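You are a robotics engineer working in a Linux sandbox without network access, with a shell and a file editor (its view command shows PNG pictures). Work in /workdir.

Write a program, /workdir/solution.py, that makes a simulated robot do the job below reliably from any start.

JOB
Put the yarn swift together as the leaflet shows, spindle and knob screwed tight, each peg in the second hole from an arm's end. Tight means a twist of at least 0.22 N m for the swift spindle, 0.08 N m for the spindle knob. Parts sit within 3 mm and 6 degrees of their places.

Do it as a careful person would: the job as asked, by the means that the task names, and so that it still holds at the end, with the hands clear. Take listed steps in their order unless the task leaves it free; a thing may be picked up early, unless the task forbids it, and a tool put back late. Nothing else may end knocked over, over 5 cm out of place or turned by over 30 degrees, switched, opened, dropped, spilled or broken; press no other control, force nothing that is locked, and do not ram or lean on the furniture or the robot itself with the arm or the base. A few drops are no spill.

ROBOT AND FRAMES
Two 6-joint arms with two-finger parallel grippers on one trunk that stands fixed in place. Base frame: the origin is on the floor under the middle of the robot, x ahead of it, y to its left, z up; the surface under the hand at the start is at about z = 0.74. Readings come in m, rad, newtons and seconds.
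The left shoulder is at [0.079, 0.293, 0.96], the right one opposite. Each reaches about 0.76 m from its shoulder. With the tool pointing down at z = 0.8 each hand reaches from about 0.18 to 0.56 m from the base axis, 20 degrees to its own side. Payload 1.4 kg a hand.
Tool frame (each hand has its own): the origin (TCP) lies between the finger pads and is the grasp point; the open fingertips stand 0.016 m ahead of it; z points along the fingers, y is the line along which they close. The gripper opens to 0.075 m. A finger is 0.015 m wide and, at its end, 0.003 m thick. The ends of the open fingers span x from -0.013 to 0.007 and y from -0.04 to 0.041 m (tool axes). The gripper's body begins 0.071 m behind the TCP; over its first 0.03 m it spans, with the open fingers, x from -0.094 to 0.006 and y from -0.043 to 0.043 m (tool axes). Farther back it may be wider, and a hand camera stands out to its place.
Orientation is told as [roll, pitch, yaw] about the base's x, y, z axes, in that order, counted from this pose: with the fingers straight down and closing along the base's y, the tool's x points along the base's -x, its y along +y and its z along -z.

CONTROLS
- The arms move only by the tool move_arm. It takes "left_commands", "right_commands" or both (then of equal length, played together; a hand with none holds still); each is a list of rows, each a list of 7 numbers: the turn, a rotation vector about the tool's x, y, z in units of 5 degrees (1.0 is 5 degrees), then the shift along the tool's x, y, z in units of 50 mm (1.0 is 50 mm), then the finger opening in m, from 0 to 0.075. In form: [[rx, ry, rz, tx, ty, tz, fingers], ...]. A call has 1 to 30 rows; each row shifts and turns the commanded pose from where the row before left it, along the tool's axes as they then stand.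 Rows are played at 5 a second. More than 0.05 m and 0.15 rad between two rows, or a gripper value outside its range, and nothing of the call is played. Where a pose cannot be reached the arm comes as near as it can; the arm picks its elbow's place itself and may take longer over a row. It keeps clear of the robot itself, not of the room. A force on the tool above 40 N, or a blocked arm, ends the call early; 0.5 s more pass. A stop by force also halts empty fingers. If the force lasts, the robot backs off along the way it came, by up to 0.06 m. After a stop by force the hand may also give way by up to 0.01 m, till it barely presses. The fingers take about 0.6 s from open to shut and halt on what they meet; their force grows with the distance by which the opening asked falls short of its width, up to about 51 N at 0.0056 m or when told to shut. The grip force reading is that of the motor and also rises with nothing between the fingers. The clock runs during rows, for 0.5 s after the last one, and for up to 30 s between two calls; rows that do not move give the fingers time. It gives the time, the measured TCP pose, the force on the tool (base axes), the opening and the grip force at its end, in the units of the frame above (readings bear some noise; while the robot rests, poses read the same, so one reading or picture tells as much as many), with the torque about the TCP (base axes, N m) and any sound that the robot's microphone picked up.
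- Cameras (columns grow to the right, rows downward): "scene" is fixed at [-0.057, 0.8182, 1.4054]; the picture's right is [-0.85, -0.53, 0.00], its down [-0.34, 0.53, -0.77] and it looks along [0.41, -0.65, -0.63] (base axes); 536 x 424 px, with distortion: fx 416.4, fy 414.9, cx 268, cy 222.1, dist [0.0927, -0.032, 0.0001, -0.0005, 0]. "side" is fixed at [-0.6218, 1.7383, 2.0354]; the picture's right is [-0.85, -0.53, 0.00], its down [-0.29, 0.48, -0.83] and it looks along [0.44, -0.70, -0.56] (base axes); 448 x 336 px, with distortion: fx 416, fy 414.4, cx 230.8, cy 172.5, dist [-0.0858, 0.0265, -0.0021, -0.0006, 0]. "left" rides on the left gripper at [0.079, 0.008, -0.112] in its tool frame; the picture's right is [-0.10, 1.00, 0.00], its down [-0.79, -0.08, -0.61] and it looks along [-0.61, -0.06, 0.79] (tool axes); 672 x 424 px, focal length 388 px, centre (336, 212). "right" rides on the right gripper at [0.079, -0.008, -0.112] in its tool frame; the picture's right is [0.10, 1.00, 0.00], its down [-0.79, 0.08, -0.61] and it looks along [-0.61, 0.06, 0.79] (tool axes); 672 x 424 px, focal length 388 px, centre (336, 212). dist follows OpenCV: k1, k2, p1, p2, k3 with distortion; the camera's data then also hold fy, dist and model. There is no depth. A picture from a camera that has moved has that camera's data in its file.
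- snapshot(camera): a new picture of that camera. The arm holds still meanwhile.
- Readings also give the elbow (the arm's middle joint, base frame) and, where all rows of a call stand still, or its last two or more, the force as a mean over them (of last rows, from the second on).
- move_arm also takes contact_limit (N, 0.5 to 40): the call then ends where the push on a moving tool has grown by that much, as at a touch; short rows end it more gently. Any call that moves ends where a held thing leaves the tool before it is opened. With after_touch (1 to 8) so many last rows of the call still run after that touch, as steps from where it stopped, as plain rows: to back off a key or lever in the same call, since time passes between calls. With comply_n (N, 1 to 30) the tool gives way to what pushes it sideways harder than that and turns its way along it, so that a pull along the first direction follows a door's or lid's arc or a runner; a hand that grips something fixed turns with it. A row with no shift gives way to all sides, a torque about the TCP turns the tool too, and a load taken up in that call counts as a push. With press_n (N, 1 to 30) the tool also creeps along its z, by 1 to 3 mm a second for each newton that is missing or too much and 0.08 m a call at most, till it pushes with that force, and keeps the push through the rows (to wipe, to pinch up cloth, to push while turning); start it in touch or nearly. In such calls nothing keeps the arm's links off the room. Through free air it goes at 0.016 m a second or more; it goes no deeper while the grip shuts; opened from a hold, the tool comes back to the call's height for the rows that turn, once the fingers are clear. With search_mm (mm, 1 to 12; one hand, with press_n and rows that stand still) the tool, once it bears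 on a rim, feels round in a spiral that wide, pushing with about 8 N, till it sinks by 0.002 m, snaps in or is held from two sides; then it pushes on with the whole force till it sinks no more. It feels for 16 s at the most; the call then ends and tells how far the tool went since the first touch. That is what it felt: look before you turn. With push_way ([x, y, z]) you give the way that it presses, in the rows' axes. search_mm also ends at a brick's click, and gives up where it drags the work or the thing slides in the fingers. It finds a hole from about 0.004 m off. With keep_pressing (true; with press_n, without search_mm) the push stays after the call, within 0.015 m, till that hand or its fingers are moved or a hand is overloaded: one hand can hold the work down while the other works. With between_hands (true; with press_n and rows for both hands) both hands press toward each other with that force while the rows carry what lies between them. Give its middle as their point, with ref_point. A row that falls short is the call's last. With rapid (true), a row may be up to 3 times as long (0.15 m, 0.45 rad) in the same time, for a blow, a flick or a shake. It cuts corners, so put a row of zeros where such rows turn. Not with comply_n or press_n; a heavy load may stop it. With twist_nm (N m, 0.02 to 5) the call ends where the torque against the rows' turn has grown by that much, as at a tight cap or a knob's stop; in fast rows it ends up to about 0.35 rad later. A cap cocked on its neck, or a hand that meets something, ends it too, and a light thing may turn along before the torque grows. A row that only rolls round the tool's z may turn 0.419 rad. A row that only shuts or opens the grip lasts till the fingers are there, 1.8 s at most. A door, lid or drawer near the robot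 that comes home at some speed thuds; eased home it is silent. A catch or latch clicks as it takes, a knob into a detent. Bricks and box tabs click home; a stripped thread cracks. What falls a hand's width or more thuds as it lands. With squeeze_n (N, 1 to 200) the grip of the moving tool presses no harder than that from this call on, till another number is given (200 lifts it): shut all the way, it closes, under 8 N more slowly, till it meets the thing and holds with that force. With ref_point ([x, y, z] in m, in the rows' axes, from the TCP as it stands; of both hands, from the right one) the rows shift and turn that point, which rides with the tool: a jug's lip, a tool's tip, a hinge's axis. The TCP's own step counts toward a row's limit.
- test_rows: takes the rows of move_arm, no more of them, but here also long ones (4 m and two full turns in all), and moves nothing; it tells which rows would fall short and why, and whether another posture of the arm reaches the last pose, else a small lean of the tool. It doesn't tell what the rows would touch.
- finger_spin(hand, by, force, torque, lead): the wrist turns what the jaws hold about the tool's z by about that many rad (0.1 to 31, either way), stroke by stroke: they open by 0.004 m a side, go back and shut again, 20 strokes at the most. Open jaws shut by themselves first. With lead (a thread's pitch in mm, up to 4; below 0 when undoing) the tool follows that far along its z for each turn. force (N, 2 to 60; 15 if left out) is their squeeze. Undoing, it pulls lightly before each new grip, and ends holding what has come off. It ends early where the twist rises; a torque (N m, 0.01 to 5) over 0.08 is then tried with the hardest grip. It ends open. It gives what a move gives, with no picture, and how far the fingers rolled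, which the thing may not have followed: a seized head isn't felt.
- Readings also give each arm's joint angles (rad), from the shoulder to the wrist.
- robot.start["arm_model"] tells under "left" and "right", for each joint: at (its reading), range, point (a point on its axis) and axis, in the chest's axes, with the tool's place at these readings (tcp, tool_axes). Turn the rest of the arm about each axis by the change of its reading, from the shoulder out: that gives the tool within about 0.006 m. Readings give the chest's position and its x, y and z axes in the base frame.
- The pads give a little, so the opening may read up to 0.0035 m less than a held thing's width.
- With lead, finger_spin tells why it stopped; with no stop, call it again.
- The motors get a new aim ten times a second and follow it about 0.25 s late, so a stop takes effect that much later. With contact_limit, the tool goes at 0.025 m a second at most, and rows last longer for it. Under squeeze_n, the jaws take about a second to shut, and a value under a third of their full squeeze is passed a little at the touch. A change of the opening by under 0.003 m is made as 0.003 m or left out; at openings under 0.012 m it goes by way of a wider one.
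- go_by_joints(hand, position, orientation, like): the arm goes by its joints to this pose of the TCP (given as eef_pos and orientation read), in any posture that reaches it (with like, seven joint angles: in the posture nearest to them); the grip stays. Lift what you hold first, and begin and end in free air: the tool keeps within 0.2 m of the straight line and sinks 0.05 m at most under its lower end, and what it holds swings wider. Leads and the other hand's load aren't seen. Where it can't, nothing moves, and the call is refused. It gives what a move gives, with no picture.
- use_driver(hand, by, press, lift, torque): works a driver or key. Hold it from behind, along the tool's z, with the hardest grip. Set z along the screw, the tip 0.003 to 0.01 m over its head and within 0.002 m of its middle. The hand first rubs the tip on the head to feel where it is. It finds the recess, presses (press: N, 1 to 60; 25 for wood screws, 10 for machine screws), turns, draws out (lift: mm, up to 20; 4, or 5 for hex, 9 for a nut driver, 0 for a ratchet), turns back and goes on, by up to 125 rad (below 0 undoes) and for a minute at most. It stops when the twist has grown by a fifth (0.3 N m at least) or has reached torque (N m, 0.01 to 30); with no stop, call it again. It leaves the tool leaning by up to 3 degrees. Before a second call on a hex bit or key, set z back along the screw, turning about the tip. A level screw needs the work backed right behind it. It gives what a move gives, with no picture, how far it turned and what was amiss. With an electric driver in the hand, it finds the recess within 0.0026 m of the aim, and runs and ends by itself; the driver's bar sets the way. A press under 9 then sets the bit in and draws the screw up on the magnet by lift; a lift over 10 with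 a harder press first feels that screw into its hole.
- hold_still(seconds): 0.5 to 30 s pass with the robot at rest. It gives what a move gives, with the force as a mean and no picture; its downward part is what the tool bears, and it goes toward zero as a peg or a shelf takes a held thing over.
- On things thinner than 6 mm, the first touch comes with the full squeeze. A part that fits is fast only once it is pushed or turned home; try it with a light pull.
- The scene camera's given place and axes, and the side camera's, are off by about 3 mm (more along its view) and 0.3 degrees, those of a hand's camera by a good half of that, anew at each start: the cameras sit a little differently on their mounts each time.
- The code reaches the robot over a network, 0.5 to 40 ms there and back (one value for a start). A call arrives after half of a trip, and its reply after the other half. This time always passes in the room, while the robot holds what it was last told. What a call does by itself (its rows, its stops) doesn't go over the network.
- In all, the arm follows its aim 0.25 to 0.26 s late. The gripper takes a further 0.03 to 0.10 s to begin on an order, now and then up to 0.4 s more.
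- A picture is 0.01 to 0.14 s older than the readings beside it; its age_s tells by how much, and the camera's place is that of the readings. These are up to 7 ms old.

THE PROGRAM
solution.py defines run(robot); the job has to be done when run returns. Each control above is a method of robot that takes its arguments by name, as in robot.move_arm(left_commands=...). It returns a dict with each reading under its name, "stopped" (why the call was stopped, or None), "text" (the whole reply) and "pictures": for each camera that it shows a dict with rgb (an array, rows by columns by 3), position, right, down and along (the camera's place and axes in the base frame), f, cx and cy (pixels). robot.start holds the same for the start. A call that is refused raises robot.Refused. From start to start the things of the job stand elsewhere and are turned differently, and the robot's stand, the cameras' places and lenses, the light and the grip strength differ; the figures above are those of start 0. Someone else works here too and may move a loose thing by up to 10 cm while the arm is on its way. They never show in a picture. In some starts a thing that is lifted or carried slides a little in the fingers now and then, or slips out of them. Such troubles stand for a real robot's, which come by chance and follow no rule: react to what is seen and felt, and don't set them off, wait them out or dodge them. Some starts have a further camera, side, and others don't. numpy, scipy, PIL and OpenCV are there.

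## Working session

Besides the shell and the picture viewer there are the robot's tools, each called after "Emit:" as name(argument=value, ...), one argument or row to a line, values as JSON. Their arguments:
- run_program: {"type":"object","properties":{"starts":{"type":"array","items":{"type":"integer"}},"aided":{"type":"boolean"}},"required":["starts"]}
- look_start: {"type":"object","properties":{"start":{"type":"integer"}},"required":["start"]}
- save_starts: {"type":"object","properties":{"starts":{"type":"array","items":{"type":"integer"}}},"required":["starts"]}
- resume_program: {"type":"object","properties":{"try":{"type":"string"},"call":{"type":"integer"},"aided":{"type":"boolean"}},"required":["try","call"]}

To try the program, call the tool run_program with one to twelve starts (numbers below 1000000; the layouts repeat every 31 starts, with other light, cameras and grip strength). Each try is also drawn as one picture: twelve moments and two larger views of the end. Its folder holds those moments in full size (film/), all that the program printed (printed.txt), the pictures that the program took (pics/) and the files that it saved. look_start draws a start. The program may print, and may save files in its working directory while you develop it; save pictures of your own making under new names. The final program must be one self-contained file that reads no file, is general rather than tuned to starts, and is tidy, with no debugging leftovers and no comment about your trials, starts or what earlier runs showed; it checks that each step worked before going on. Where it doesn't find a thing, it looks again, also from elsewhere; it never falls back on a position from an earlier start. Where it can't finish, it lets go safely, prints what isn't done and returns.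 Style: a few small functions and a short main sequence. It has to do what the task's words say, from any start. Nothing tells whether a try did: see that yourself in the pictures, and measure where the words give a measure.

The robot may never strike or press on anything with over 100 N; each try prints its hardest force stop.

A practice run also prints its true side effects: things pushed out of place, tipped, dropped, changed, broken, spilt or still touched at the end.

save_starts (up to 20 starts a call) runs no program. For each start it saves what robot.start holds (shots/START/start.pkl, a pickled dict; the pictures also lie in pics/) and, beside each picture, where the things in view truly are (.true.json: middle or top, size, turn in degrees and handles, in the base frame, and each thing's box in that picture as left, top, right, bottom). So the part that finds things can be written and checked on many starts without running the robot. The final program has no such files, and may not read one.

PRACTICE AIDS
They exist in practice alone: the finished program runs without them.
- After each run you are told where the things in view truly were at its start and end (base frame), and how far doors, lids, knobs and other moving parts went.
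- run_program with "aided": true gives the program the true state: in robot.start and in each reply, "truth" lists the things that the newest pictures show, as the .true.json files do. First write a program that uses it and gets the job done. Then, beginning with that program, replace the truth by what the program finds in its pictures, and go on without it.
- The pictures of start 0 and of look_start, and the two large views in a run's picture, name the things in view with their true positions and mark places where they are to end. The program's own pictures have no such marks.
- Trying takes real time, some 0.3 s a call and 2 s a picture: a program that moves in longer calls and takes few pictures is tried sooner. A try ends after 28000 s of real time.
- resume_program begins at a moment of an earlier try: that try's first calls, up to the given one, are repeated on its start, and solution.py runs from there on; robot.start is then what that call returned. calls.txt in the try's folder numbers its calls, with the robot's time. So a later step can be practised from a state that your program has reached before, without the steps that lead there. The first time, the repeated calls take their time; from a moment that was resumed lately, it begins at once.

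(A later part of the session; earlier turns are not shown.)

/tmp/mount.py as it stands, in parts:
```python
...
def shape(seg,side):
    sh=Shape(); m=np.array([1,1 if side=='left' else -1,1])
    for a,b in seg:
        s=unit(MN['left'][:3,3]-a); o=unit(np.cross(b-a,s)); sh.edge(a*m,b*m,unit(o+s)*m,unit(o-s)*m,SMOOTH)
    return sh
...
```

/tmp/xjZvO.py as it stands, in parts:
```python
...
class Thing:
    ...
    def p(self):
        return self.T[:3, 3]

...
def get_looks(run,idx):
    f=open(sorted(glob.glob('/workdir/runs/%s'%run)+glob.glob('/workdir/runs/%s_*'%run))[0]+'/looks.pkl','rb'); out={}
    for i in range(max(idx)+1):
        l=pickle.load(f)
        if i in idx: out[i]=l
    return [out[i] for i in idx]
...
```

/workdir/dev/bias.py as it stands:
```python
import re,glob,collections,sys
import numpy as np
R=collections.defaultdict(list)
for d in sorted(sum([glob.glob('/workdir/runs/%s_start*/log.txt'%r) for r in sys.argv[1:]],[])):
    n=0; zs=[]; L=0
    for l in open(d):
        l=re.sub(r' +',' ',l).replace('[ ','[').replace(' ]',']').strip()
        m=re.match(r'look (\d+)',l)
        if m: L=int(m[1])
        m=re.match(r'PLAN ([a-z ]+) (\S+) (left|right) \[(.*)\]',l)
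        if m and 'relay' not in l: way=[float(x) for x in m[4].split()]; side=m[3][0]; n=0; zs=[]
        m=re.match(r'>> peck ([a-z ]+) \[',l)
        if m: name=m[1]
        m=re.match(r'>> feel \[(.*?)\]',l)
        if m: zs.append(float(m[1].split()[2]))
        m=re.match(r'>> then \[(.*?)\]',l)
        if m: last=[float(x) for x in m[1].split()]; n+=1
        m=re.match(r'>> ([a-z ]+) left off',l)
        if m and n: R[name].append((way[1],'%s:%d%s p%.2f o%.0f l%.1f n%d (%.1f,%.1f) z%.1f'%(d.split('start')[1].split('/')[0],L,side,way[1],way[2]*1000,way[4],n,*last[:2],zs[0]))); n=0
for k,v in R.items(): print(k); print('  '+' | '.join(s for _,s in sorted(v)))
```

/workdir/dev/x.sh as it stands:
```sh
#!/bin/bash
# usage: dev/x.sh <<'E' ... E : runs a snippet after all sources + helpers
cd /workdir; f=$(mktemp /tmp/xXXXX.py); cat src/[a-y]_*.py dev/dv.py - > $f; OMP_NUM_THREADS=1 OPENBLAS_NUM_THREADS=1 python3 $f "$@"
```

```bash
cd /workdir && cat dev/pp.py dev/lk.sh; python3 dev/bias.py 025 | tail -1 | tr '|' '\n'
```

```text
import sys,re,glob
# pecks: aim -> place after the look (and Fz)
d=glob.glob('/workdir/runs/%s/log.txt'%sys.argv[1])[0]; a,b=int(sys.argv[2]),int(sys.argv[3]); L=0; out=''; F=''
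for l in open(d):
    l=re.sub(r' +',' ',l).replace('[ ','[').replace(' ]',']').strip()
    m=re.match(r'look (\d+)',l)
    if m: L=int(m[1])
    if not a<=L<=b: continue
    m=re.match(r'#\d+ .*F \[(.*?)\]',l)
    if m: F=m[1].split(',')[2].strip()
    m=re.match(r'>> (feel|then|home) \[(.*?)\]',l)
    if m: out+=('\n' if m[1]=='feel' else '')+{'feel':'L%d feel'%L,'then':'','home':'H'}[m[1]]+'('+m[2]+')'
print(out)
#!/bin/bash
# usage: dev/lk.sh RUN_startN from to [all] : the log between two looks
cd /workdir; awk -v a=$2 -v b=$3 '/^ look/{l=$2} l>=a && l<=b' runs/$1/log.txt | if [ -z "$4" ]; then grep -v '^   #'; else cat; fi | sed 's/left_mean force[^|]*| right_mean force: [^]]*]//; s/, /,/g; s/  */ /g; s/\[ /[/g; s/ \]/]/g' | cut -c1-${W:-200}
  10:133r p0.30 o0 l0.0 n2 (-1.0,0.2) z-3.0 
 10:235r p0.30 o0 l0.0 n12 (0.8,-0.4) z-0.2 
 112:180r p0.30 o0 l0.0 n14 (4.0,0.9) z-1.3 
 11:124r p0.30 o0 l0.0 n4 (-1.3,-0.1) z0.8 
 11:133r p0.30 o0 l0.0 n1 (-0.3,-0.3) z0.6 
 12:142r p0.30 o0 l0.0 n1 (-1.1,2.7) z0.9 
 12:159r p0.30 o0 l0.0 n3 (0.6,0.3) z0.2 
 18:152r p0.30 o0 l0.0 n5 (-0.6,-0.8) z0.2 
 1:196r p0.30 o0 l0.0 n18 (-0.9,-1.2) z1.5 
 1:222r p0.30 o0 l0.0 n3 (0.3,-1.0) z0.4 
 1:245r p0.30 o0 l0.0 n3 (-0.6,-0.3) z1.2 
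 20:178r p0.30 o0 l0.0 n2 (0.4,0.5) z-0.4 
 20:193r p0.30 o0 l0.0 n4 (-1.3,-0.3) z0.7 
 3:116r p0.30 o0 l0.0 n1 (-2.6,0.4) z0.9 
 5:115l p0.30 o0 l0.0 n1 (-1.3,0.3) z1.2 
 7:192r p0.30 o0 l0.0 n1 (0.8,3.9) z0.5 
 7:207r p0.30 o0 l0.0 n2 (1.6,0.0) z-0.1 
 10:148r p0.60 o0 l0.0 n3 (1.2,0.9) z0.4 
 10:165r p0.60 o0 l0.0 n7 (0.8,-1.8) z1.8 
 112:194r p0.60 o0 l0.0 n3 (1.1,0.8) z-0.4 
 13:130r p0.60 o0 l0.0 n6 (0.3,0.5) z0.0 
 13:148l p0.60 o0 l0.0 n2 (1.9,2.0) z0.6 
 18:162l p0.60 o0 l0.0 n1 (0.5,0.1) z0.3 
 18:171r p0.60 o0 l0.0 n1 (-1.5,-1.0) z1.1 
 18:198l p0.60 o0 l0.0 n4 (0.8,-1.0) z0.2 
 20:220l p0.60 o0 l0.0 n4 (-0.6,0.1) z0.3 
 27:124r p0.60 o0 l0.0 n4 (-0.2,0.1) z-8.4 
 27:141l p0.60 o0 l0.0 n3 (-0.2,-0.3) z0.8 
 3:138r p0.60 o0 l0.0 n5 (-0.1,0.9) z1.6 
 5:130l p0.60 o0 l0.0 n2 (0.7,-0.3) z0.8 
 5:151l p0.60 o0 l0.0 n3 (1.7,-0.3) z1.3 
 5:209l p0.60 o0 l0.0 n9 (0.4,-0.4) z0.3 
 11:148l p0.75 o0 l0.0 n4 (-3.0,-1.8) z1.7 
 12:170l p0.75 o0 l0.0 n2 (-2.5,-1.4) z0.4 
 13:158l p0.75 o0 l0.0 n1 (-3.3,-2.0) z-8.0 
 27:152l p0.75 o0 l0.0 n2 (-1.5,-1.3) z1.1 
 3:153l p0.75 o0 l0.0 n4 (-3.0,-1.3) z1.6 
 7:220r p0.75 o0 l0.0 n1 (1.7,3.8) z-0.5 
 112:209r p0.90 o0 l0.0 n5 (2.9,1.6) z0.6 
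 11:170l p0.90 o0 l0.0 n3 (-0.2,1.8) z0.1 
 12:179r p0.90 o0 l0.0 n1 (0.2,0.0) z0.2 
 3:163r p0.90 o0 l0.0 n2 (-1.2,-1.5) z0.2 
 7:234r p0.90 o0 l0.0 n3 (0.5,0.2) z1.3
```

```bash
cd /workdir && W=150 dev/lk.sh 025_start1 143 228 | grep -v '^ look' | paste -sd' ' | sed 's/>> peck peg/\nP/g; s/>> home/H/g; s/>> then/T/g; s/>> feel/F/g' | cut -c1-330
```

```text
P [0 6] [-1.7 6. -5.4] [0.3 -0.5 -0.2] F [-0.9 4.6 1.5] 
P [-1. 0.] [-1.4 0.2 -3.5] [0.4 -0.1 0.1] T [-1.1 1.9 -0.5] -3.5 H [-1.3 2.1 -0.1] -14.0 -3.3 H [-1. 2. -0.2] -14.0 -4.2 H [-0.2 2.1 -0.6] -14.0 -4.8 H [-1.4 1.8 1.] -14.0 -4.6 H [-1.5 2.2 1.2] -14.0 -4.7 
P [-1. 0.] [-0.4 -1.8 1.5] [0.5 0.1 0.1] T [-3.7 0.6 1.2] -4.2 H [-4.3 0.7 1.7] -14.0 -2.0 
P [-1. 0.] [0.8 2. 0.7] [-0. 0.5 -0.2] T [-0. 1.5 1.7] -3.0 H [-0.1 1.7 1.9] -14.0 -2.7 H [-0.3 1.4 2.1] -14.0 -3.2 H [2.2 1.9 2.] -14.0 -3.7 H [0.7 1.7 2.] -14.0 -3.5 H [0.9 2.1 2.2] -14.0 -2.6 
P [-1. 0.] [1. 0.5 3.] [-0.3 0.8 0.1] T [-0.1 1.5 2.3] -1.3 H [-0.4 1.8 2.3] -14.0 0.2 
P [-1. 0.] [0.1 -0.6 0.7] [-0. 0.2 -0.] T [-0.8 -0.1 1.9] -1.6 H [-1. -0.1 2.2] -14.0 -0.8 
P [-2. 0.] [-0.8 -0.8 1.9] [0. 0.2 0.1] T [-0.8 -0.2 2.3] -1.2 H [-1. -0.2 2.5] -14.0 -0.5 
P [-2.2 0.] [-2.6 -0.9 1.4] [0.1 0. 0.3] T [-2.3 -0.5 2.3] -1.7 H [-2.5 -0.3 2.4] -14.0 -0.6 
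P [0.8 -0.2] [1.2 0.7 1.8] [0.1 0.1 -0.] T [-0. 1.1 2.2] -1.3 H [-0.3 0.7 2.6] -14.0 -0.7 
P [0.8 -0.2] [0.9 0.8 1.9] [-0.2 0. -0.2] T [-2.1 2.5 3.1] -1.5 H [-1.7 3.1 3.] -14.0 -0.6 
P [0.8 -0.2] [0.7 1.9 2.] [-0. 0.1 -0.2] T [-1.1 1.3 2.5] -1.8 H [-1.7 0.3 3.2] -14.0 -0.4 
P [0 6] [-1.8 5.4 -5.2] [0.4 -0.5 -0.2] F [-0.1 4.7 3.3] 
P [0.8 -0.2] [1.7 0.3 -1.9] [0.2 -0. -0.2] T [1.6 2.5 0.6] -2.0 H [1. 2.4 1.3] -14.0 -1.4 
P [0.8 -0.2] [2.7 -0.6 0.7] [-0.1 0.3 0.2] T [0.4 -0.3 1.1] -2.1 H [0.3 -0.1 1.4] -14.0 -1.8 
P [-2.2 0.2] [-0.3 -0.9 1.] [0.1 0.4 0.2] T [-1.7 -0.7 1.] -2.2 H [-2.1 -1.1 1.7] -14.0 -0.8 
P [1.5 0.] [2.2 0. 0.8] [-0.1 0.2 0.1] T [-1.1 -0.9 1.5] -1.7 H [-1.3 -0.7 1.6] -14.0 -0.4 
P [1.5 0.] [1.9 0. 0.2] [0. -0. 0.1] T [-0.8 -0.1 1.4] -1.8 H [-1.1 -0.2 1.9] -14.0 -1.2 
P [1.5 0.] [2.6 0.2 1.2] [0.2 0.2 0.1] T [-0.6 -0.3 1.7] -1.8 H [-0.8 -0.7 2.1] -14.0 -0.8 
P [1.5 0.] [2.2 -0.4 1.1] [0. 0.1 0.] T [0.1 -0.4 1.8] -1.7 H [-0.1 -0.3 1.9] -14.0 -1.0 
P [1.5 0.] [-6.8 -2.4 -9.8] [0.4 -1.6 -0.] T [-0.9 -1.2 -12.1] -12.7 H [-0.2 -1.7 -11.9] -14.0 -13.6 >> peg left off [0. -0.1 3.4] tilt [-0.2 -0.2] true [0.485,0.021,0.857] y-109 est-true [1.4 -0.1 0.2] == checkpoint step10 call 606 t 870 >> peg 0.7 0 PLAN peg 0.7 right [0.26 0.3 0. 0.02 0.] 
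P [0 6] [-2.2 7.4 -4.6] [0.2 -0.4 -0.] F [-2.1 7.3 0.4] 
P [-1. 0.] [-0.7 1.6 -3.5] [0. 0.1 0.1] T [0. 4.3 -0.7] -3.6 H [0.1 4.5 -0.3] -14.0 -4.5 H [0.4 4.7 -0.] -14.0 -4.7 H [1.5 4.8 -0.7] -14.0 -5.2 H [3.2 5. -1.] -14.0 -4.8 H [3.7 4.6 -1.7] -14.0 -4.3 
P [-1. 0.] [-2.4 0.1 -1.6] [-0.2 -0.1 -0.1] T [-2.3 2.5 -1.3] -3.9 H [-2.7 2.6 -1.1] -14.0 -3.7 H [-1.9 2.5 -1.1] -14.0 -3.9 H [7. 2.6 -0.8] -14.0 -3.6 H [14.8 2.3 -1.] -14.0 -3.7 H [23.8 1.3 -2.2] -14.0 -4.8 
P [-1. 0.] [0.2 -2.3 -2.5] [0.2 0.1 0.4] T [0.3 -1. -3.2] -5.3 H [1. -0.4 -3.5] -14.0 -5.7 H [4.8 -0.4 -4.] -14.0 -6.5 H [12.4 -0.7 -5.2] -14.0 -7.6 H [16.9 -0.9 -7.] -14.0 -9.4 H [21.6 -1.4 -8.7] -14.0 -10.7  found peg [0.38,0.041,0.748] lying >> peg left off [94.7 -14. -107.6] tilt [89.8 -1.7] true [0.307,0.076,0.829] y-46 est
P [0 6] [-3.1 6.4 -3.1] [-0.1 -0.2 -0.1] F [-3.1 6.1 1.2] 
P [-1. 0.] [-2.6 1.5 -2.] [-0.1 -0.1 0.]
```

```bash
cd /workdir && cat dev/multi.sh dev/mont.py dev/tr.sh; dev/multi.sh 025 "1:148,150,154,157,160,166,190,195" 1 4 200 0 480 200 
```

```text
#!/bin/bash
# usage: dev/multi.sh RUN "start:look start:look ..." scale cols [crop l t r b] : overlays -> m.png ; RAW=1
cd /workdir; dev/x.sh "$@" <<'F'
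ims=[]
for k in sys.argv[2].split():
    s,ii=k.split(':'); ii=[int(i) for i in ii.split(',')]
    for i,l in zip(ii,get_looks('%s_start%s'%(sys.argv[1],s),ii)): ims.append(overlay(l,float(sys.argv[3]),'%s:%d'%(s,i),sys.argv[5:9],os.environ.get('RAW')))
mont(ims,'m.png',int(sys.argv[4]))
F
import sys,cv2,numpy as np
def mont(files,out,cols=2,scale=1.0,rot=False,crop=None,label=True):
    ims=[]
    for f in files:
        im=cv2.imread(f) if isinstance(f,str) else f
        if crop: im=im[crop[1]:crop[3],crop[0]:crop[2]]
        if rot: im=im[::-1,::-1]
        im=cv2.resize(im,None,fx=scale,fy=scale,interpolation=cv2.INTER_CUBIC if scale>1 else cv2.INTER_AREA)
        if label and isinstance(f,str): cv2.putText(im,f.split('/')[-1][:-4],(3,14),0,0.5,(0,255,255),1)
        ims.append(im)
    h=max(i.shape[0] for i in ims); w=max(i.shape[1] for i in ims)
    ims=[np.pad(i,((0,h-i.shape[0]),(0,w-i.shape[1]),(0,0))) for i in ims]
    while len(ims)%cols: ims.append(np.zeros_like(ims[0]))
    cv2.imwrite(out,np.vstack([np.hstack(ims[i:i+cols]) for i in range(0,len(ims),cols)]))
if __name__=='__main__':
    import argparse
    a=argparse.ArgumentParser(); a.add_argument('files',nargs='+'); a.add_argument('-o',default='m.png'); a.add_argument('-c',type=int,default=2); a.add_argument('-s',type=float,default=1); a.add_argument('-r',action='store_true'); a.add_argument('--crop',type=int,nargs=4)
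    a=a.parse_args(); mont(a.files,a.o,a.c,a.s,a.r,a.crop)
#!/bin/bash
# usage: dev/tr.sh RUN_startN from to name base : estimated and true place of a thing on another
cd /workdir; dev/x.sh "$@" <<'F'
a,b=int(sys.argv[2]),int(sys.argv[3]); name,base=sys.argv[4:6]
f=open('/workdir/runs/%s/looks.pkl'%sys.argv[1],'rb')
for i in range(b+1):
    try: l=pickle.load(f)
    except EOFError: break
    if i<a: continue
    def pick(n):
        est=[T for m,T in l['things'] if m==n]; h=l['hands'][l['side']=='right'][0]
        if not est: return None,None
        T=min(est,key=lambda T:norm(T[:3,3]-h[:3,3]))
        c=[t for t in l['truth'] or [] if 'centre' in t and (NAMES.get(t['name']) or ('upper arm' if t.get('tilt',0)>90 else 'lower arm' if 'arm' in t['name'] else ''))==n]
        return T,min(c,key=lambda t:norm(t['centre']-T[:3,3])) if c else None
    (T,t),(U,u)=pick(name),pick(base)
    if T is None or U is None: continue
    s='%d est %s tilt %.1f'%(i,((T-U)[:3,3]*1000).round(1),np.degrees(np.arccos(min(1,abs(T[2,2])))))
    if t and u: s+=' true %s tilt %s basetilt %s/%.1f dyaw %.1f/%.1f'%(((np.array(t['centre'])-u['centre'])*1000).round(1),t.get('tilt'),u.get('tilt'),np.degrees(np.arccos(min(1,abs(U[2,2])))),wrap(t['yaw']-u['yaw'],90),wrap(np.degrees(heading(T[:3,0])-heading(U[:3,0])),90))
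    print(s)
F
```

View /workdir/m.png

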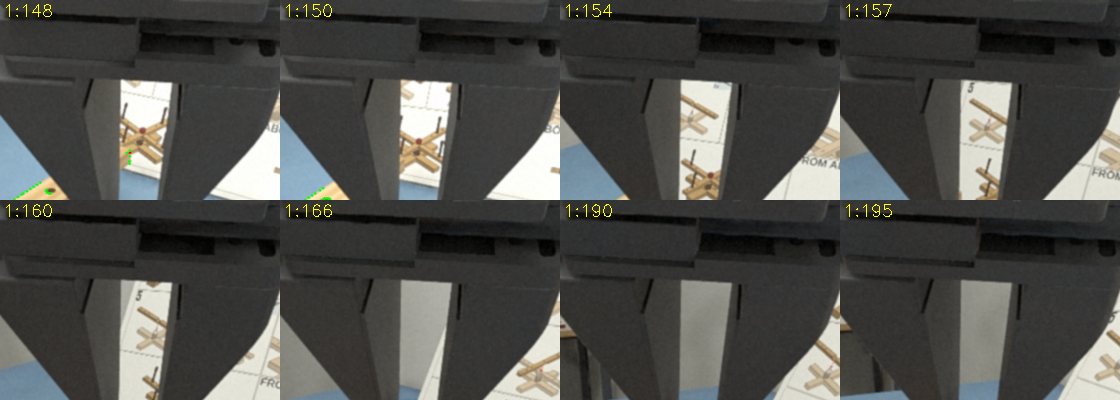

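```bash
cd /workdir && dev/x.sh <<'E'
l=get_looks('025_start1',[150])[0]
for t in l['truth']: print({k:(np.round(v,4).tolist() if isinstance(v,(list,float,np.ndarray)) else v) for k,v in t.items()})
E
W=170 dev/lk.sh 025_start1 145 152 all
```

```text
{'name': 'lower swift foot', 'centre': [0.4, 0.131, 0.752], 'size': [0.28, 0.044, 0.024], 'yaw': -93.0, 'tilt': 0, 'foot_top_z': [0.74, 0.764]}
{'name': 'upper swift foot', 'centre': [0.4, 0.131, 0.752], 'size': [0.28, 0.044, 0.024], 'yaw': -2.0, 'tilt': 0, 'foot_top_z': [0.74, 0.764]}
{'name': 'bearing ring', 'centre': [0.4, 0.131, 0.801], 'size': [0.03, 0.03, 0.01], 'yaw': 109.0, 'tilt': 1, 'foot_top_z': [0.796, 0.806]}
{'name': 'swift arm', 'centre': [0.4, 0.131, 0.814], 'size': [0.4, 0.032, 0.016], 'yaw': 180.0, 'tilt': 2, 'foot_top_z': [0.806, 0.823]}
{'name': 'swift arm', 'centre': [0.4, 0.131, 0.815], 'size': [0.4, 0.032, 0.016], 'yaw': -90.0, 'tilt': 176, 'foot_top_z': [0.792, 0.838]}
{'name': 'yarn peg', 'centre': [0.541, -0.192, 0.805], 'size': [0.016, 0.016, 0.098], 'yaw': -114.0, 'tilt': 0, 'foot_top_z': [0.756, 0.854]}
{'name': 'yarn peg', 'centre': [0.592, -0.214, 0.805], 'size': [0.016, 0.016, 0.098], 'yaw': -114.0, 'tilt': 0, 'foot_top_z': [0.756, 0.854]}
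{'name': 'yarn peg', 'centre': [0.395, -0.011, 0.861], 'size': [0.016, 0.016, 0.098], 'yaw': -151.0, 'tilt': 5, 'foot_top_z': [0.811, 0.911]}
{'name': 'yarn peg', 'centre': [0.57, -0.265, 0.805], 'size': [0.016, 0.016, 0.098], 'yaw': -114.0, 'tilt': 0, 'foot_top_z': [0.756, 0.854]}
{'name': 'swift spindle', 'centre': [0.4, 0.131, 0.789], 'size': [0.035, 0.035, 0.09], 'yaw': 64.0, 'tilt': 0, 'foot_top_z': [0.744, 0.834]}
{'name': 'spindle knob', 'centre': [0.4, 0.131, 0.835], 'size': [0.031, 0.031, 0.023], 'yaw': -89.0, 'tilt': 0, 'foot_top_z': [0.823, 0.846]}
{'name': 'peg block', 'centre': [0.572, -0.189, 0.755], 'size': [0.19, 0.11, 0.03], 'yaw': -114.0, 'tilt': 0, 'foot_top_z': [0.74, 0.77]}
{'name': 'leaflet', 'centre': [0.78, 0.057, 0.873], 'size': [0.42, 0.193, 0.265], 'yaw': -90.0, 'tilt': 0, 'foot_top_z': [0.74, 1.005]}
 look 145 right Uarm(2,1,0|0.3) Lfoot Ufoot Larm peg(0,-2,-0|0.1) block peg peg(-0,-2,-0|0.6) spindle peg knob ring.
 #503 731.4s r 14r [0.3971,-0.0088,0.9312] F [-0.9,-2.1,-0.8] M [0.02,0.02,0.05] g 0.0145 54 
 look 146 right Uarm(-2,1,-1|0.3) Larm Lfoot Ufoot block spindle peg ring. knob peg
 #505 733.3s r 2r [0.3977,-0.0024,0.9235] F [-0.1,0.0,0.0] M [0.02,0.03,0.0] g 0.0145 54 
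 look 147 right Uarm Larm Lfoot Ufoot block spindle peg ring. knob peg.
 #507 736.2s r 8r [0.3933,0.0021,0.9087] F [-0.3,0.5,1.3] M [0.03,0.02,0.02] g 0.0145 54 
>> peck peg [0 6] [-1.7 6. -5.4] [0.3 -0.5 -0.2]
 look 148 right Uarm(-0,1,1|3.1) Lfoot Larm Ufoot block spindle peg ring. knob
>> feel [-0.9 4.6 1.5]
 #509 739.4s r 8r [0.3939,-0.007,0.9054] F [-1.6,-0.5,2.7] M [-0.02,0.0,-0.04] g 0.0145 54 
>> peck peg [-1. 0.] [-1.4 0.2 -3.5] [0.4 -0.1 0.1]
 look 149 right Uarm(2,-1,-0|1.4) Lfoot Larm Ufoot block(-1,-1,-0|0.2) spindle peg ring. knob
>> then [-1.1 1.9 -0.5] -3.5
 #511 741.6s r 5r [0.3941,-0.009,0.9056] F [1.3,0.5,2.9] M [-0.07,0.06,0.01] g 0.0145 54 
 look 150 right Uarm(-1,1,0|0.8) Lfoot Larm Ufoot block spindle peg ring. knob
>> home [-1.3 2.1 -0.1] -14.0 -3.3
 #513 744.3s r 7r [0.3958,-0.009,0.9047] F [-0.1,-1.4,2.7] M [-0.05,0.03,-0.02] g 0.0145 54 
 look 151 right Uarm(-0,-0,-1|0.7) Lfoot Larm(0,0,-0|0.6) Ufoot block spindle peg knob ring.
>> home [-1. 2. -0.2] -14.0 -4.2
 #515 747.7s r 9r [0.3994,-0.0085,0.9041] F [-0.5,-2.1,5.3] M [-0.06,0.1,0.01] g 0.0145 54 
 look 152 right Uarm(-1,1,-0|1.1) Larm Lfoot Ufoot block spindle peg(-1,-0,-0|1.2) ring. knob
>> home [-0.2 2.1 -0.6] -14.0 -4.8
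 #517 750.9s r 9r [0.403,-0.008,0.9043] F [0.4,0.6,6.0] M [-0.05,0.11,0.01] g 0.0145 54 
```

```bash
cd /workdir && RAW=1 dev/multi.sh 025 "1:147,148,149,166,168,170,182,186,188,190,192,194" 3 4 280 320 400 424 
```

```text
(no output)
```

View /workdir/m.png

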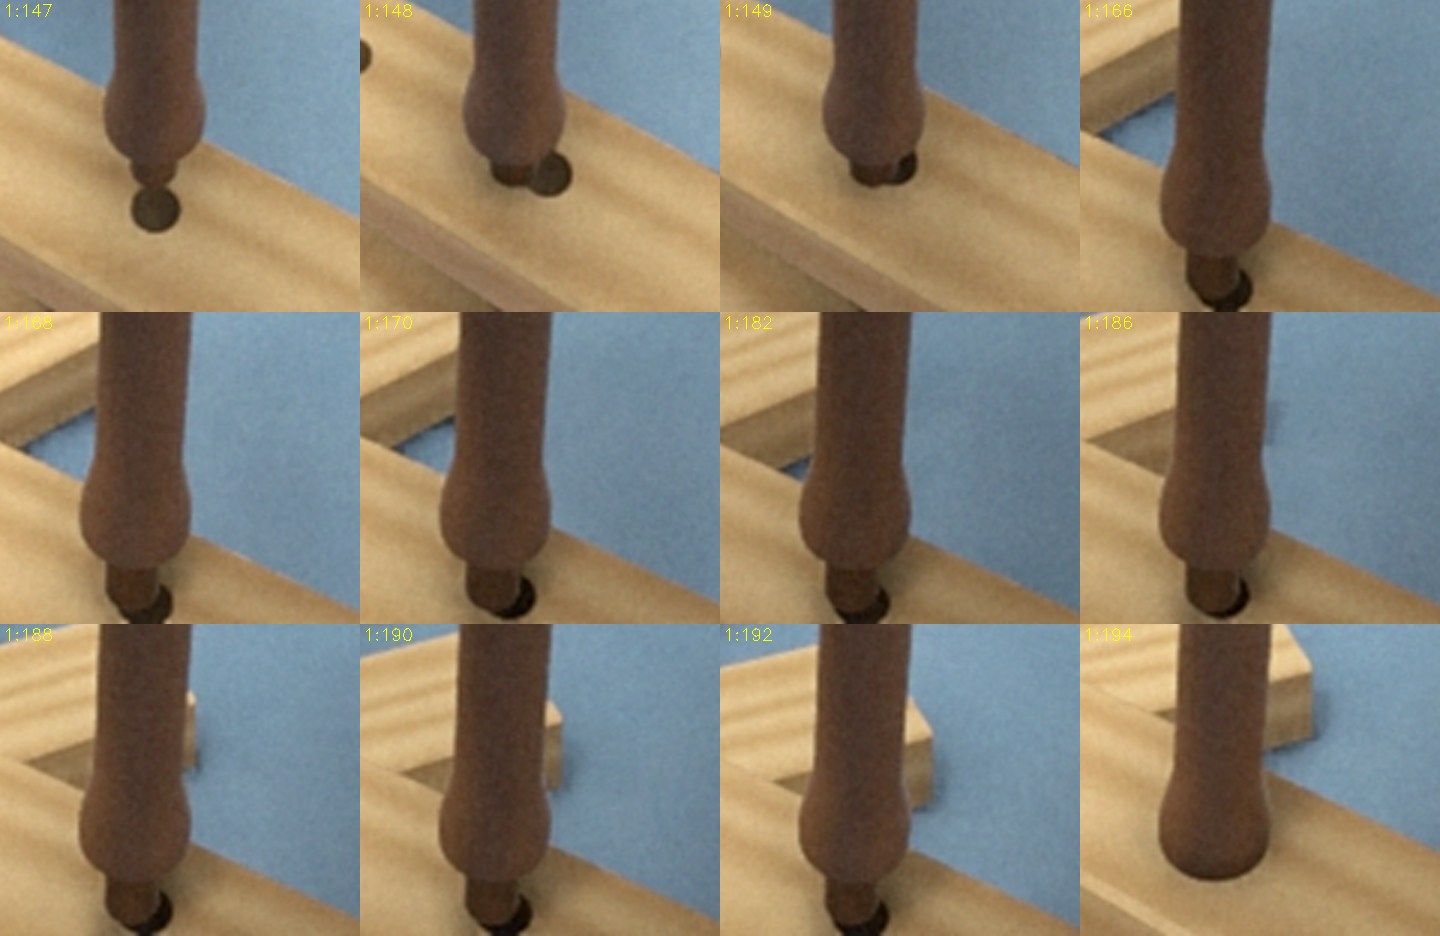

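```bash
cd /workdir && dev/multi.sh 025 "1:149,166,170,190" 5 4 295 345 370 424; cp m.png m1.png; dev/multi.sh 025 "1:149,170" 1.1 2; python3 -c "
import cv2,numpy as np
a,b=cv2.imread('m1.png'),cv2.imread('m.png'); w=max(a.shape[1],b.shape[1]); p=lambda i:np.pad(i,((0,0),(0,w-i.shape[1]),(0,0))); cv2.imwrite('m.png',np.vstack([p(a),p(b)]))"; cat src/e_vision.py
```

```text
# ---------------------------------------------------------------- pictures

BLUE, WOOD, BROWN, RED, WHITE = range(5)
STEP = 0.004
PLAN = np.dstack(np.meshgrid(np.arange(0.1, 0.86, STEP), np.arange(-0.5, 0.86, STEP), indexing="ij"))


def sample(image, pixels):
    pixels = np.asarray(pixels, np.float32)
    flat = pixels.reshape(-1, 2)
    flat = np.resize(flat, (len(flat) // 1000 + 1, 1000, 2))
    values = cv2.remap(image, flat, None, cv2.INTER_LINEAR, borderMode=cv2.BORDER_REPLICATE)
    return values.reshape((-1,) + image.shape[2:])[:pixels[..., 0].size].reshape(pixels.shape[:-1] + image.shape[2:])


def warmth(rgb):
    """Above zero for wood, below it for the blue table."""
    return (rgb[..., 0] - rgb[..., 2]) / (rgb[..., 0] + rgb[..., 2] + 12)


def ramp(values, low, high):
    return np.clip((values - low) / (high - low), 0, 1).astype(np.float32)


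def stated_pose(picture):
    axes = np.column_stack([picture[k] for k in ("right", "down", "along")])
    return pose(picture["position"], Rotation.from_matrix(axes).as_matrix())


class View:
    """A picture, freed of distortion, with its camera (x right, y down, z along)."""

    def __init__(self, picture, camera):
        self.camera = camera
        self.f = np.array([picture["f"], picture.get("fy", picture["f"])])
        self.centre = np.array([picture["cx"], picture["cy"]]) - 0.5
        rgb = np.asarray(picture["rgb"], np.float32)
        if "dist" in picture:
            K = np.array([[self.f[0], 0, self.centre[0]], [0, self.f[1], self.centre[1]], [0, 0, 1]])
            rgb = cv2.undistort(rgb, K, np.asarray(picture["dist"], float))
        self.rgb = cv2.GaussianBlur(rgb, (0, 0), 0.7)
        self.soft = cv2.GaussianBlur(rgb, (0, 0), 1.6)
        self.size = np.array(rgb.shape[1::-1])

    def project(self, points):
        local = apply(inv(self.camera.T), points)
        return local[..., :2] / np.maximum(local[..., 2:], 1e-3) * self.f + self.centre

    def shows(self, pixels, rim=4):
        return ((pixels > rim) & (pixels < self.size - 1 - rim)).all(-1)

    def colours(self):
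        """How much each pixel looks like table, light wood, dark wood, red and white, judged against the table's blue."""
        logs, blue = np.log(self.rgb + 4), warmth(self.rgb) < -0.08
        r, g, b = np.moveaxis(logs - (np.median(logs[blue], 0) if blue.any() else 5), 2, 0)
        warm, red = ramp(r - b, 0.4, 0.6), ramp(r - g, 0.7, 0.95)
        return np.dstack([ramp(r - b, 0.18, 0.08) * ramp(g, -0.9, -0.6), warm * (1 - red) * ramp(g, -0.6, -0.3),
                          warm * (1 - red) * ramp(g, -0.15, -0.4), red, ramp(r - b, 0.08, 0.16) * (1 - warm) * ramp(r, 0.1, 0.25)])

    def from_above(self, image, z):
        """The image laid on the level plane at that height, cell by cell."""
        pixels = self.project(np.dstack([PLAN, np.full(PLAN.shape[:2], z)]))
        return sample(image, pixels) * self.shows(pixels)

    def hidden(self, points, thing, margin):
        """Which of the points lie behind the thing, grown by a margin."""
        back = inv(thing.T)
        eye = apply(back, self.camera.p)
        rays = apply(back, points) - eye
        behind = np.zeros(len(points), bool)
        near = np.flatnonzero(np.linalg.norm(np.cross(unit(rays), eye), axis=1) < thing.shape.radius + 0.003)
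        for planes, _ in thing.shape.hulls if len(near) else []:
            rate = rays[near] @ planes[:, :3].T
            cut = (margin - planes[:, :3] @ eye - planes[:, 3]) / np.where(np.abs(rate) < 1e-12, 1e-12, rate)
            enter, leave = np.where(rate < 0, cut, 0).max(1), np.where(rate >= 0, cut, 1).min(1)
            behind[near] |= (enter > 0) & (enter < np.minimum(leave, 1 - (8 * margin + 0.001 if margin > 0 else 0)))
        return behind

    def edges(self, thing, others, spacing=4.0):
        """The edges of the thing that this picture should show: their rows, outward normals, and which are outline."""
        rows, T = thing.shape.edges, thing.T
        sight = unit(apply(inv(T), self.camera.p) - rows[:, :3])
        facing = np.c_[(sight * rows[:, 6:9]).sum(1), (sight * rows[:, 9:12]).sum(1)]
        hole = rows[:, 12] == HOLE
        outline = ((facing[:, 0] > 0) != (facing[:, 1] > 0)) & ~hole
        keep = outline | ((rows[:, 12] == SHARP) & (facing.min(1) > 0.1)) | (hole & (facing[:, 0] > 0.3))
        rows, outline, hole, sight = rows[keep], outline[keep], hole[keep], sight[keep]
        corner = rows[:, 6:9] + rows[:, 9:12]
        rim = unit(np.cross(sight, rows[:, 3:6]))
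        rim = np.where(outline[:, None], rim * np.sign((rim * corner).sum(1, keepdims=True)), unit(corner))
        corners = apply(T, rows[:, :3])
        rows[:, :3] += rows[:, 14:15] * (rim - corner)
        points = apply(T, rows[:, :3])
        pixels = self.project(points)
        along = self.project(points + rows[:, 3:6] @ T[:3, :3].T * rows[:, 13:14]) - pixels
        normals = unit(along) @ [[0, 1], [-1, 0]]
        outward = np.where(hole[:, None], rows[:, 9:12], corner) @ T[:3, :3].T
        normals *= np.where(((self.project(points + outward * 1e-3) - pixels) * normals).sum(1) < 0, -1, 1)[:, None]
        shown = self.shows(pixels)
        run = np.cumsum(np.linalg.norm(along, axis=1) * shown * np.where(hole, 2, 1)) // spacing
        keep = np.flatnonzero(shown & (np.diff(run, prepend=-1) > 0))
        for other in [thing] + others:
            if len(keep):
                keep = keep[~self.hidden(corners[keep], other, -0.0003 if other is thing else other.shape.margin)]
        return rows[keep], normals[keep], outline[keep]

    def probe(self, pixels, normals, outline, holes, reach):
        """How far along its normal each model edge is from the likeliest edge in the picture, and how strong that is."""
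        steps = np.arange(-reach - 3, reach + 4)
        line = pixels[:, None] + normals[:, None] * steps[:, None]
        side = (normals @ [[0, 1], [-1, 0]])[:, None] * np.where(holes, 0.5, 1.3)[:, None, None]
        rgb = sum(sample(self.rgb, line + side * k) for k in (-1, 0, 1)) / 3
        slope = (rgb[:, 4:-2] - rgb[:, 2:-4]) / 2
        to_table = np.clip((warmth(rgb[:, :-6]) - warmth(rgb[:, 6:])) / 0.2, 0, 1)
        strength = np.sqrt((slope ** 2).mean(2))
        strength = np.where(outline[:, None], 0.5 * strength + to_table * np.maximum(slope[..., 2] - slope[..., 0], 0), strength)
        strength = np.where(holes[:, None], np.maximum(slope[..., :2].mean(2), 0), strength)
        middle = strength[:, 1:-1]
        peaks = np.where((middle >= strength[:, :-2]) & (middle > strength[:, 2:]), middle, 0)
        best = (np.minimum(peaks, 40) * np.exp(-1.2 * (steps[4:-4] / reach) ** 2)).argmax(1)
        i = np.arange(len(best))
        low, top, high = strength[i, best], strength[i, best + 1], strength[i, best + 2]
        offset = steps[4:-4][best] + np.clip(0.5 * (high - low) / np.maximum(2 * top - low - high, 1e-6), -0.5, 0.5)
        return offset, np.clip((peaks[i, best] * np.sqrt(100 / np.clip(rgb.mean((1, 2)), 30, 100)) - 2) / 8, 0, 1)

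    def flow(self, thing, rows):
        """The pixels of these edge points, and how they move as the thing shifts and turns."""
        points = apply(thing.T, rows[:, :3])
        pixels = self.project(points)
        shift = np.stack([(self.project(points + axis * 1e-5) - pixels) / 1e-5 for axis in np.eye(3)], 2)
        return pixels, np.concatenate([shift, np.cross((points - thing.p)[:, None], shift)], 2)

    def search(self, thing, edges, doubt):
        """The step, within the doubt, that lays the thing's edges best on those of the picture."""
        rows, normals, outline = edges
        pixels, flow = self.flow(thing, rows)
        root = np.linalg.cholesky(doubt + 1e-12 * np.eye(6))
        J = np.einsum("pi,pik->pk", normals, flow) @ root
        worth = np.sqrt(np.einsum("pi,ij,pj->p", J, np.linalg.inv(J.T @ J + 50 * np.eye(6)), J))
        picked = np.searchsorted(np.cumsum(worth) / worth.sum(), (np.arange(120) + 0.5) / 120)
        pixels, flow, normals, outline, holes = (part[picked] for part in (pixels, flow, normals, outline, rows[:, 12] == HOLE))
        _, sizes, ways = np.linalg.svd((flow @ root).reshape(-1, 6) / np.sqrt(len(picked)), full_matrices=False)
        counts = np.round(np.minimum(3 * sizes[:4] / 2.5, [14, 12, 5, 2])).astype(int)
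        if counts[0] < 2:
            return np.zeros(6)
        grid = np.array(list(itertools.product(*[np.linspace(-3, 3, 2 * n + 1) if n > 1 else [0] for n in counts])))
        grid = grid[np.linalg.norm(grid, axis=1) < 3.3]
        steps = grid @ ways[:4] @ root.T
        places = pixels + np.einsum("pik,sk->spi", flow, steps)
        inside, outside = sample(self.soft, places - 2.5 * normals), sample(self.soft, places + 2.5 * normals)
        contrast = np.where(holes, (outside - inside).mean(2), np.abs(inside - outside).mean(2))
        score = 0.6 * np.clip(contrast / 40, 0, 1) + outline * np.clip((warmth(inside) - warmth(outside)) / 0.25, 0, 1)
        return steps[(score.mean(1) - 0.01 * (grid ** 2).sum(1)).argmax()]

    def fit(self, thing, others, doubt):
        """Where this picture shows the thing, starting from where it is believed to be."""
        trial = Thing(thing.name, thing.shape, thing.T)
        edges = self.edges(trial, others)
        if len(edges[0]) < 12:
            return None
        total = self.search(trial, edges, doubt)
        range_error = np.r_[thing.p - self.camera.p, 0, 0, 0] * 0.0007 / thing.shape.radius
        model_error = MODEL_ERROR + np.outer(range_error, range_error)
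        for reach in (8, 6, 4, 3, 3):
            trial.local = moved(thing.T, total[:3], total[3:])
            rows, normals, outline = self.edges(trial, others)
            if len(rows) < 12:
                return None
            pixels, flow = self.flow(trial, rows)
            coarse = np.hypot(1, rows[:, 15:] * self.f[0] / norm(trial.p - self.camera.p) / 1.2)
            J = np.einsum("pi,pik->pk", normals / coarse, flow)
            offset, weight = self.probe(pixels, normals * coarse, outline, rows[:, 12] == HOLE, reach)
            step = np.zeros(6)
            for scale in np.array([0.6, 0.4, 0.25, 0.2]) * reach:
                w = weight / (1 + ((offset - J @ step) / scale) ** 2) ** 2 / 1.5 ** 2
                information = J.T @ (J * w[:, None])
                cap = np.linalg.inv(np.eye(6) + information @ model_error)
                pull = cap @ (J.T @ (w * offset) + information @ total)
                information = cap @ information
                step = doubt @ np.linalg.solve(np.eye(6) + information @ doubt, pull) - total
            total = total + step
        met = (np.abs(offset - J @ step) < 1.5) & (weight > 0.25)
        known = 4 * np.linalg.inv(doubt + LEEWAY)
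        weakest = eigh(J[met].T @ J[met] + known, J.T @ J + known, eigvals_only=True)[0]
        return Sighting(moved(thing.T, total[:3], total[3:]), information, np.average(met, weights=1 + 2 * (outline | (rows[:, 12] == HOLE))), weakest, len(met))


class Sighting(NamedTuple):
    """A fitted pose, with the share of the edges that were met: in all, and in the least supported direction."""
    T: np.ndarray
    information: np.ndarray
    met: float
    weakest: float
    count: int

    @property
    def quality(self):
        return self.met + 0.5 * min(self.weakest, 0.6) - 0.3


MODEL_ERROR = np.diag(np.square([0.00015] * 3 + [0.001] * 3))
LEEWAY = np.diag(np.square([0.0015] * 3 + [0.008] * 3))
```

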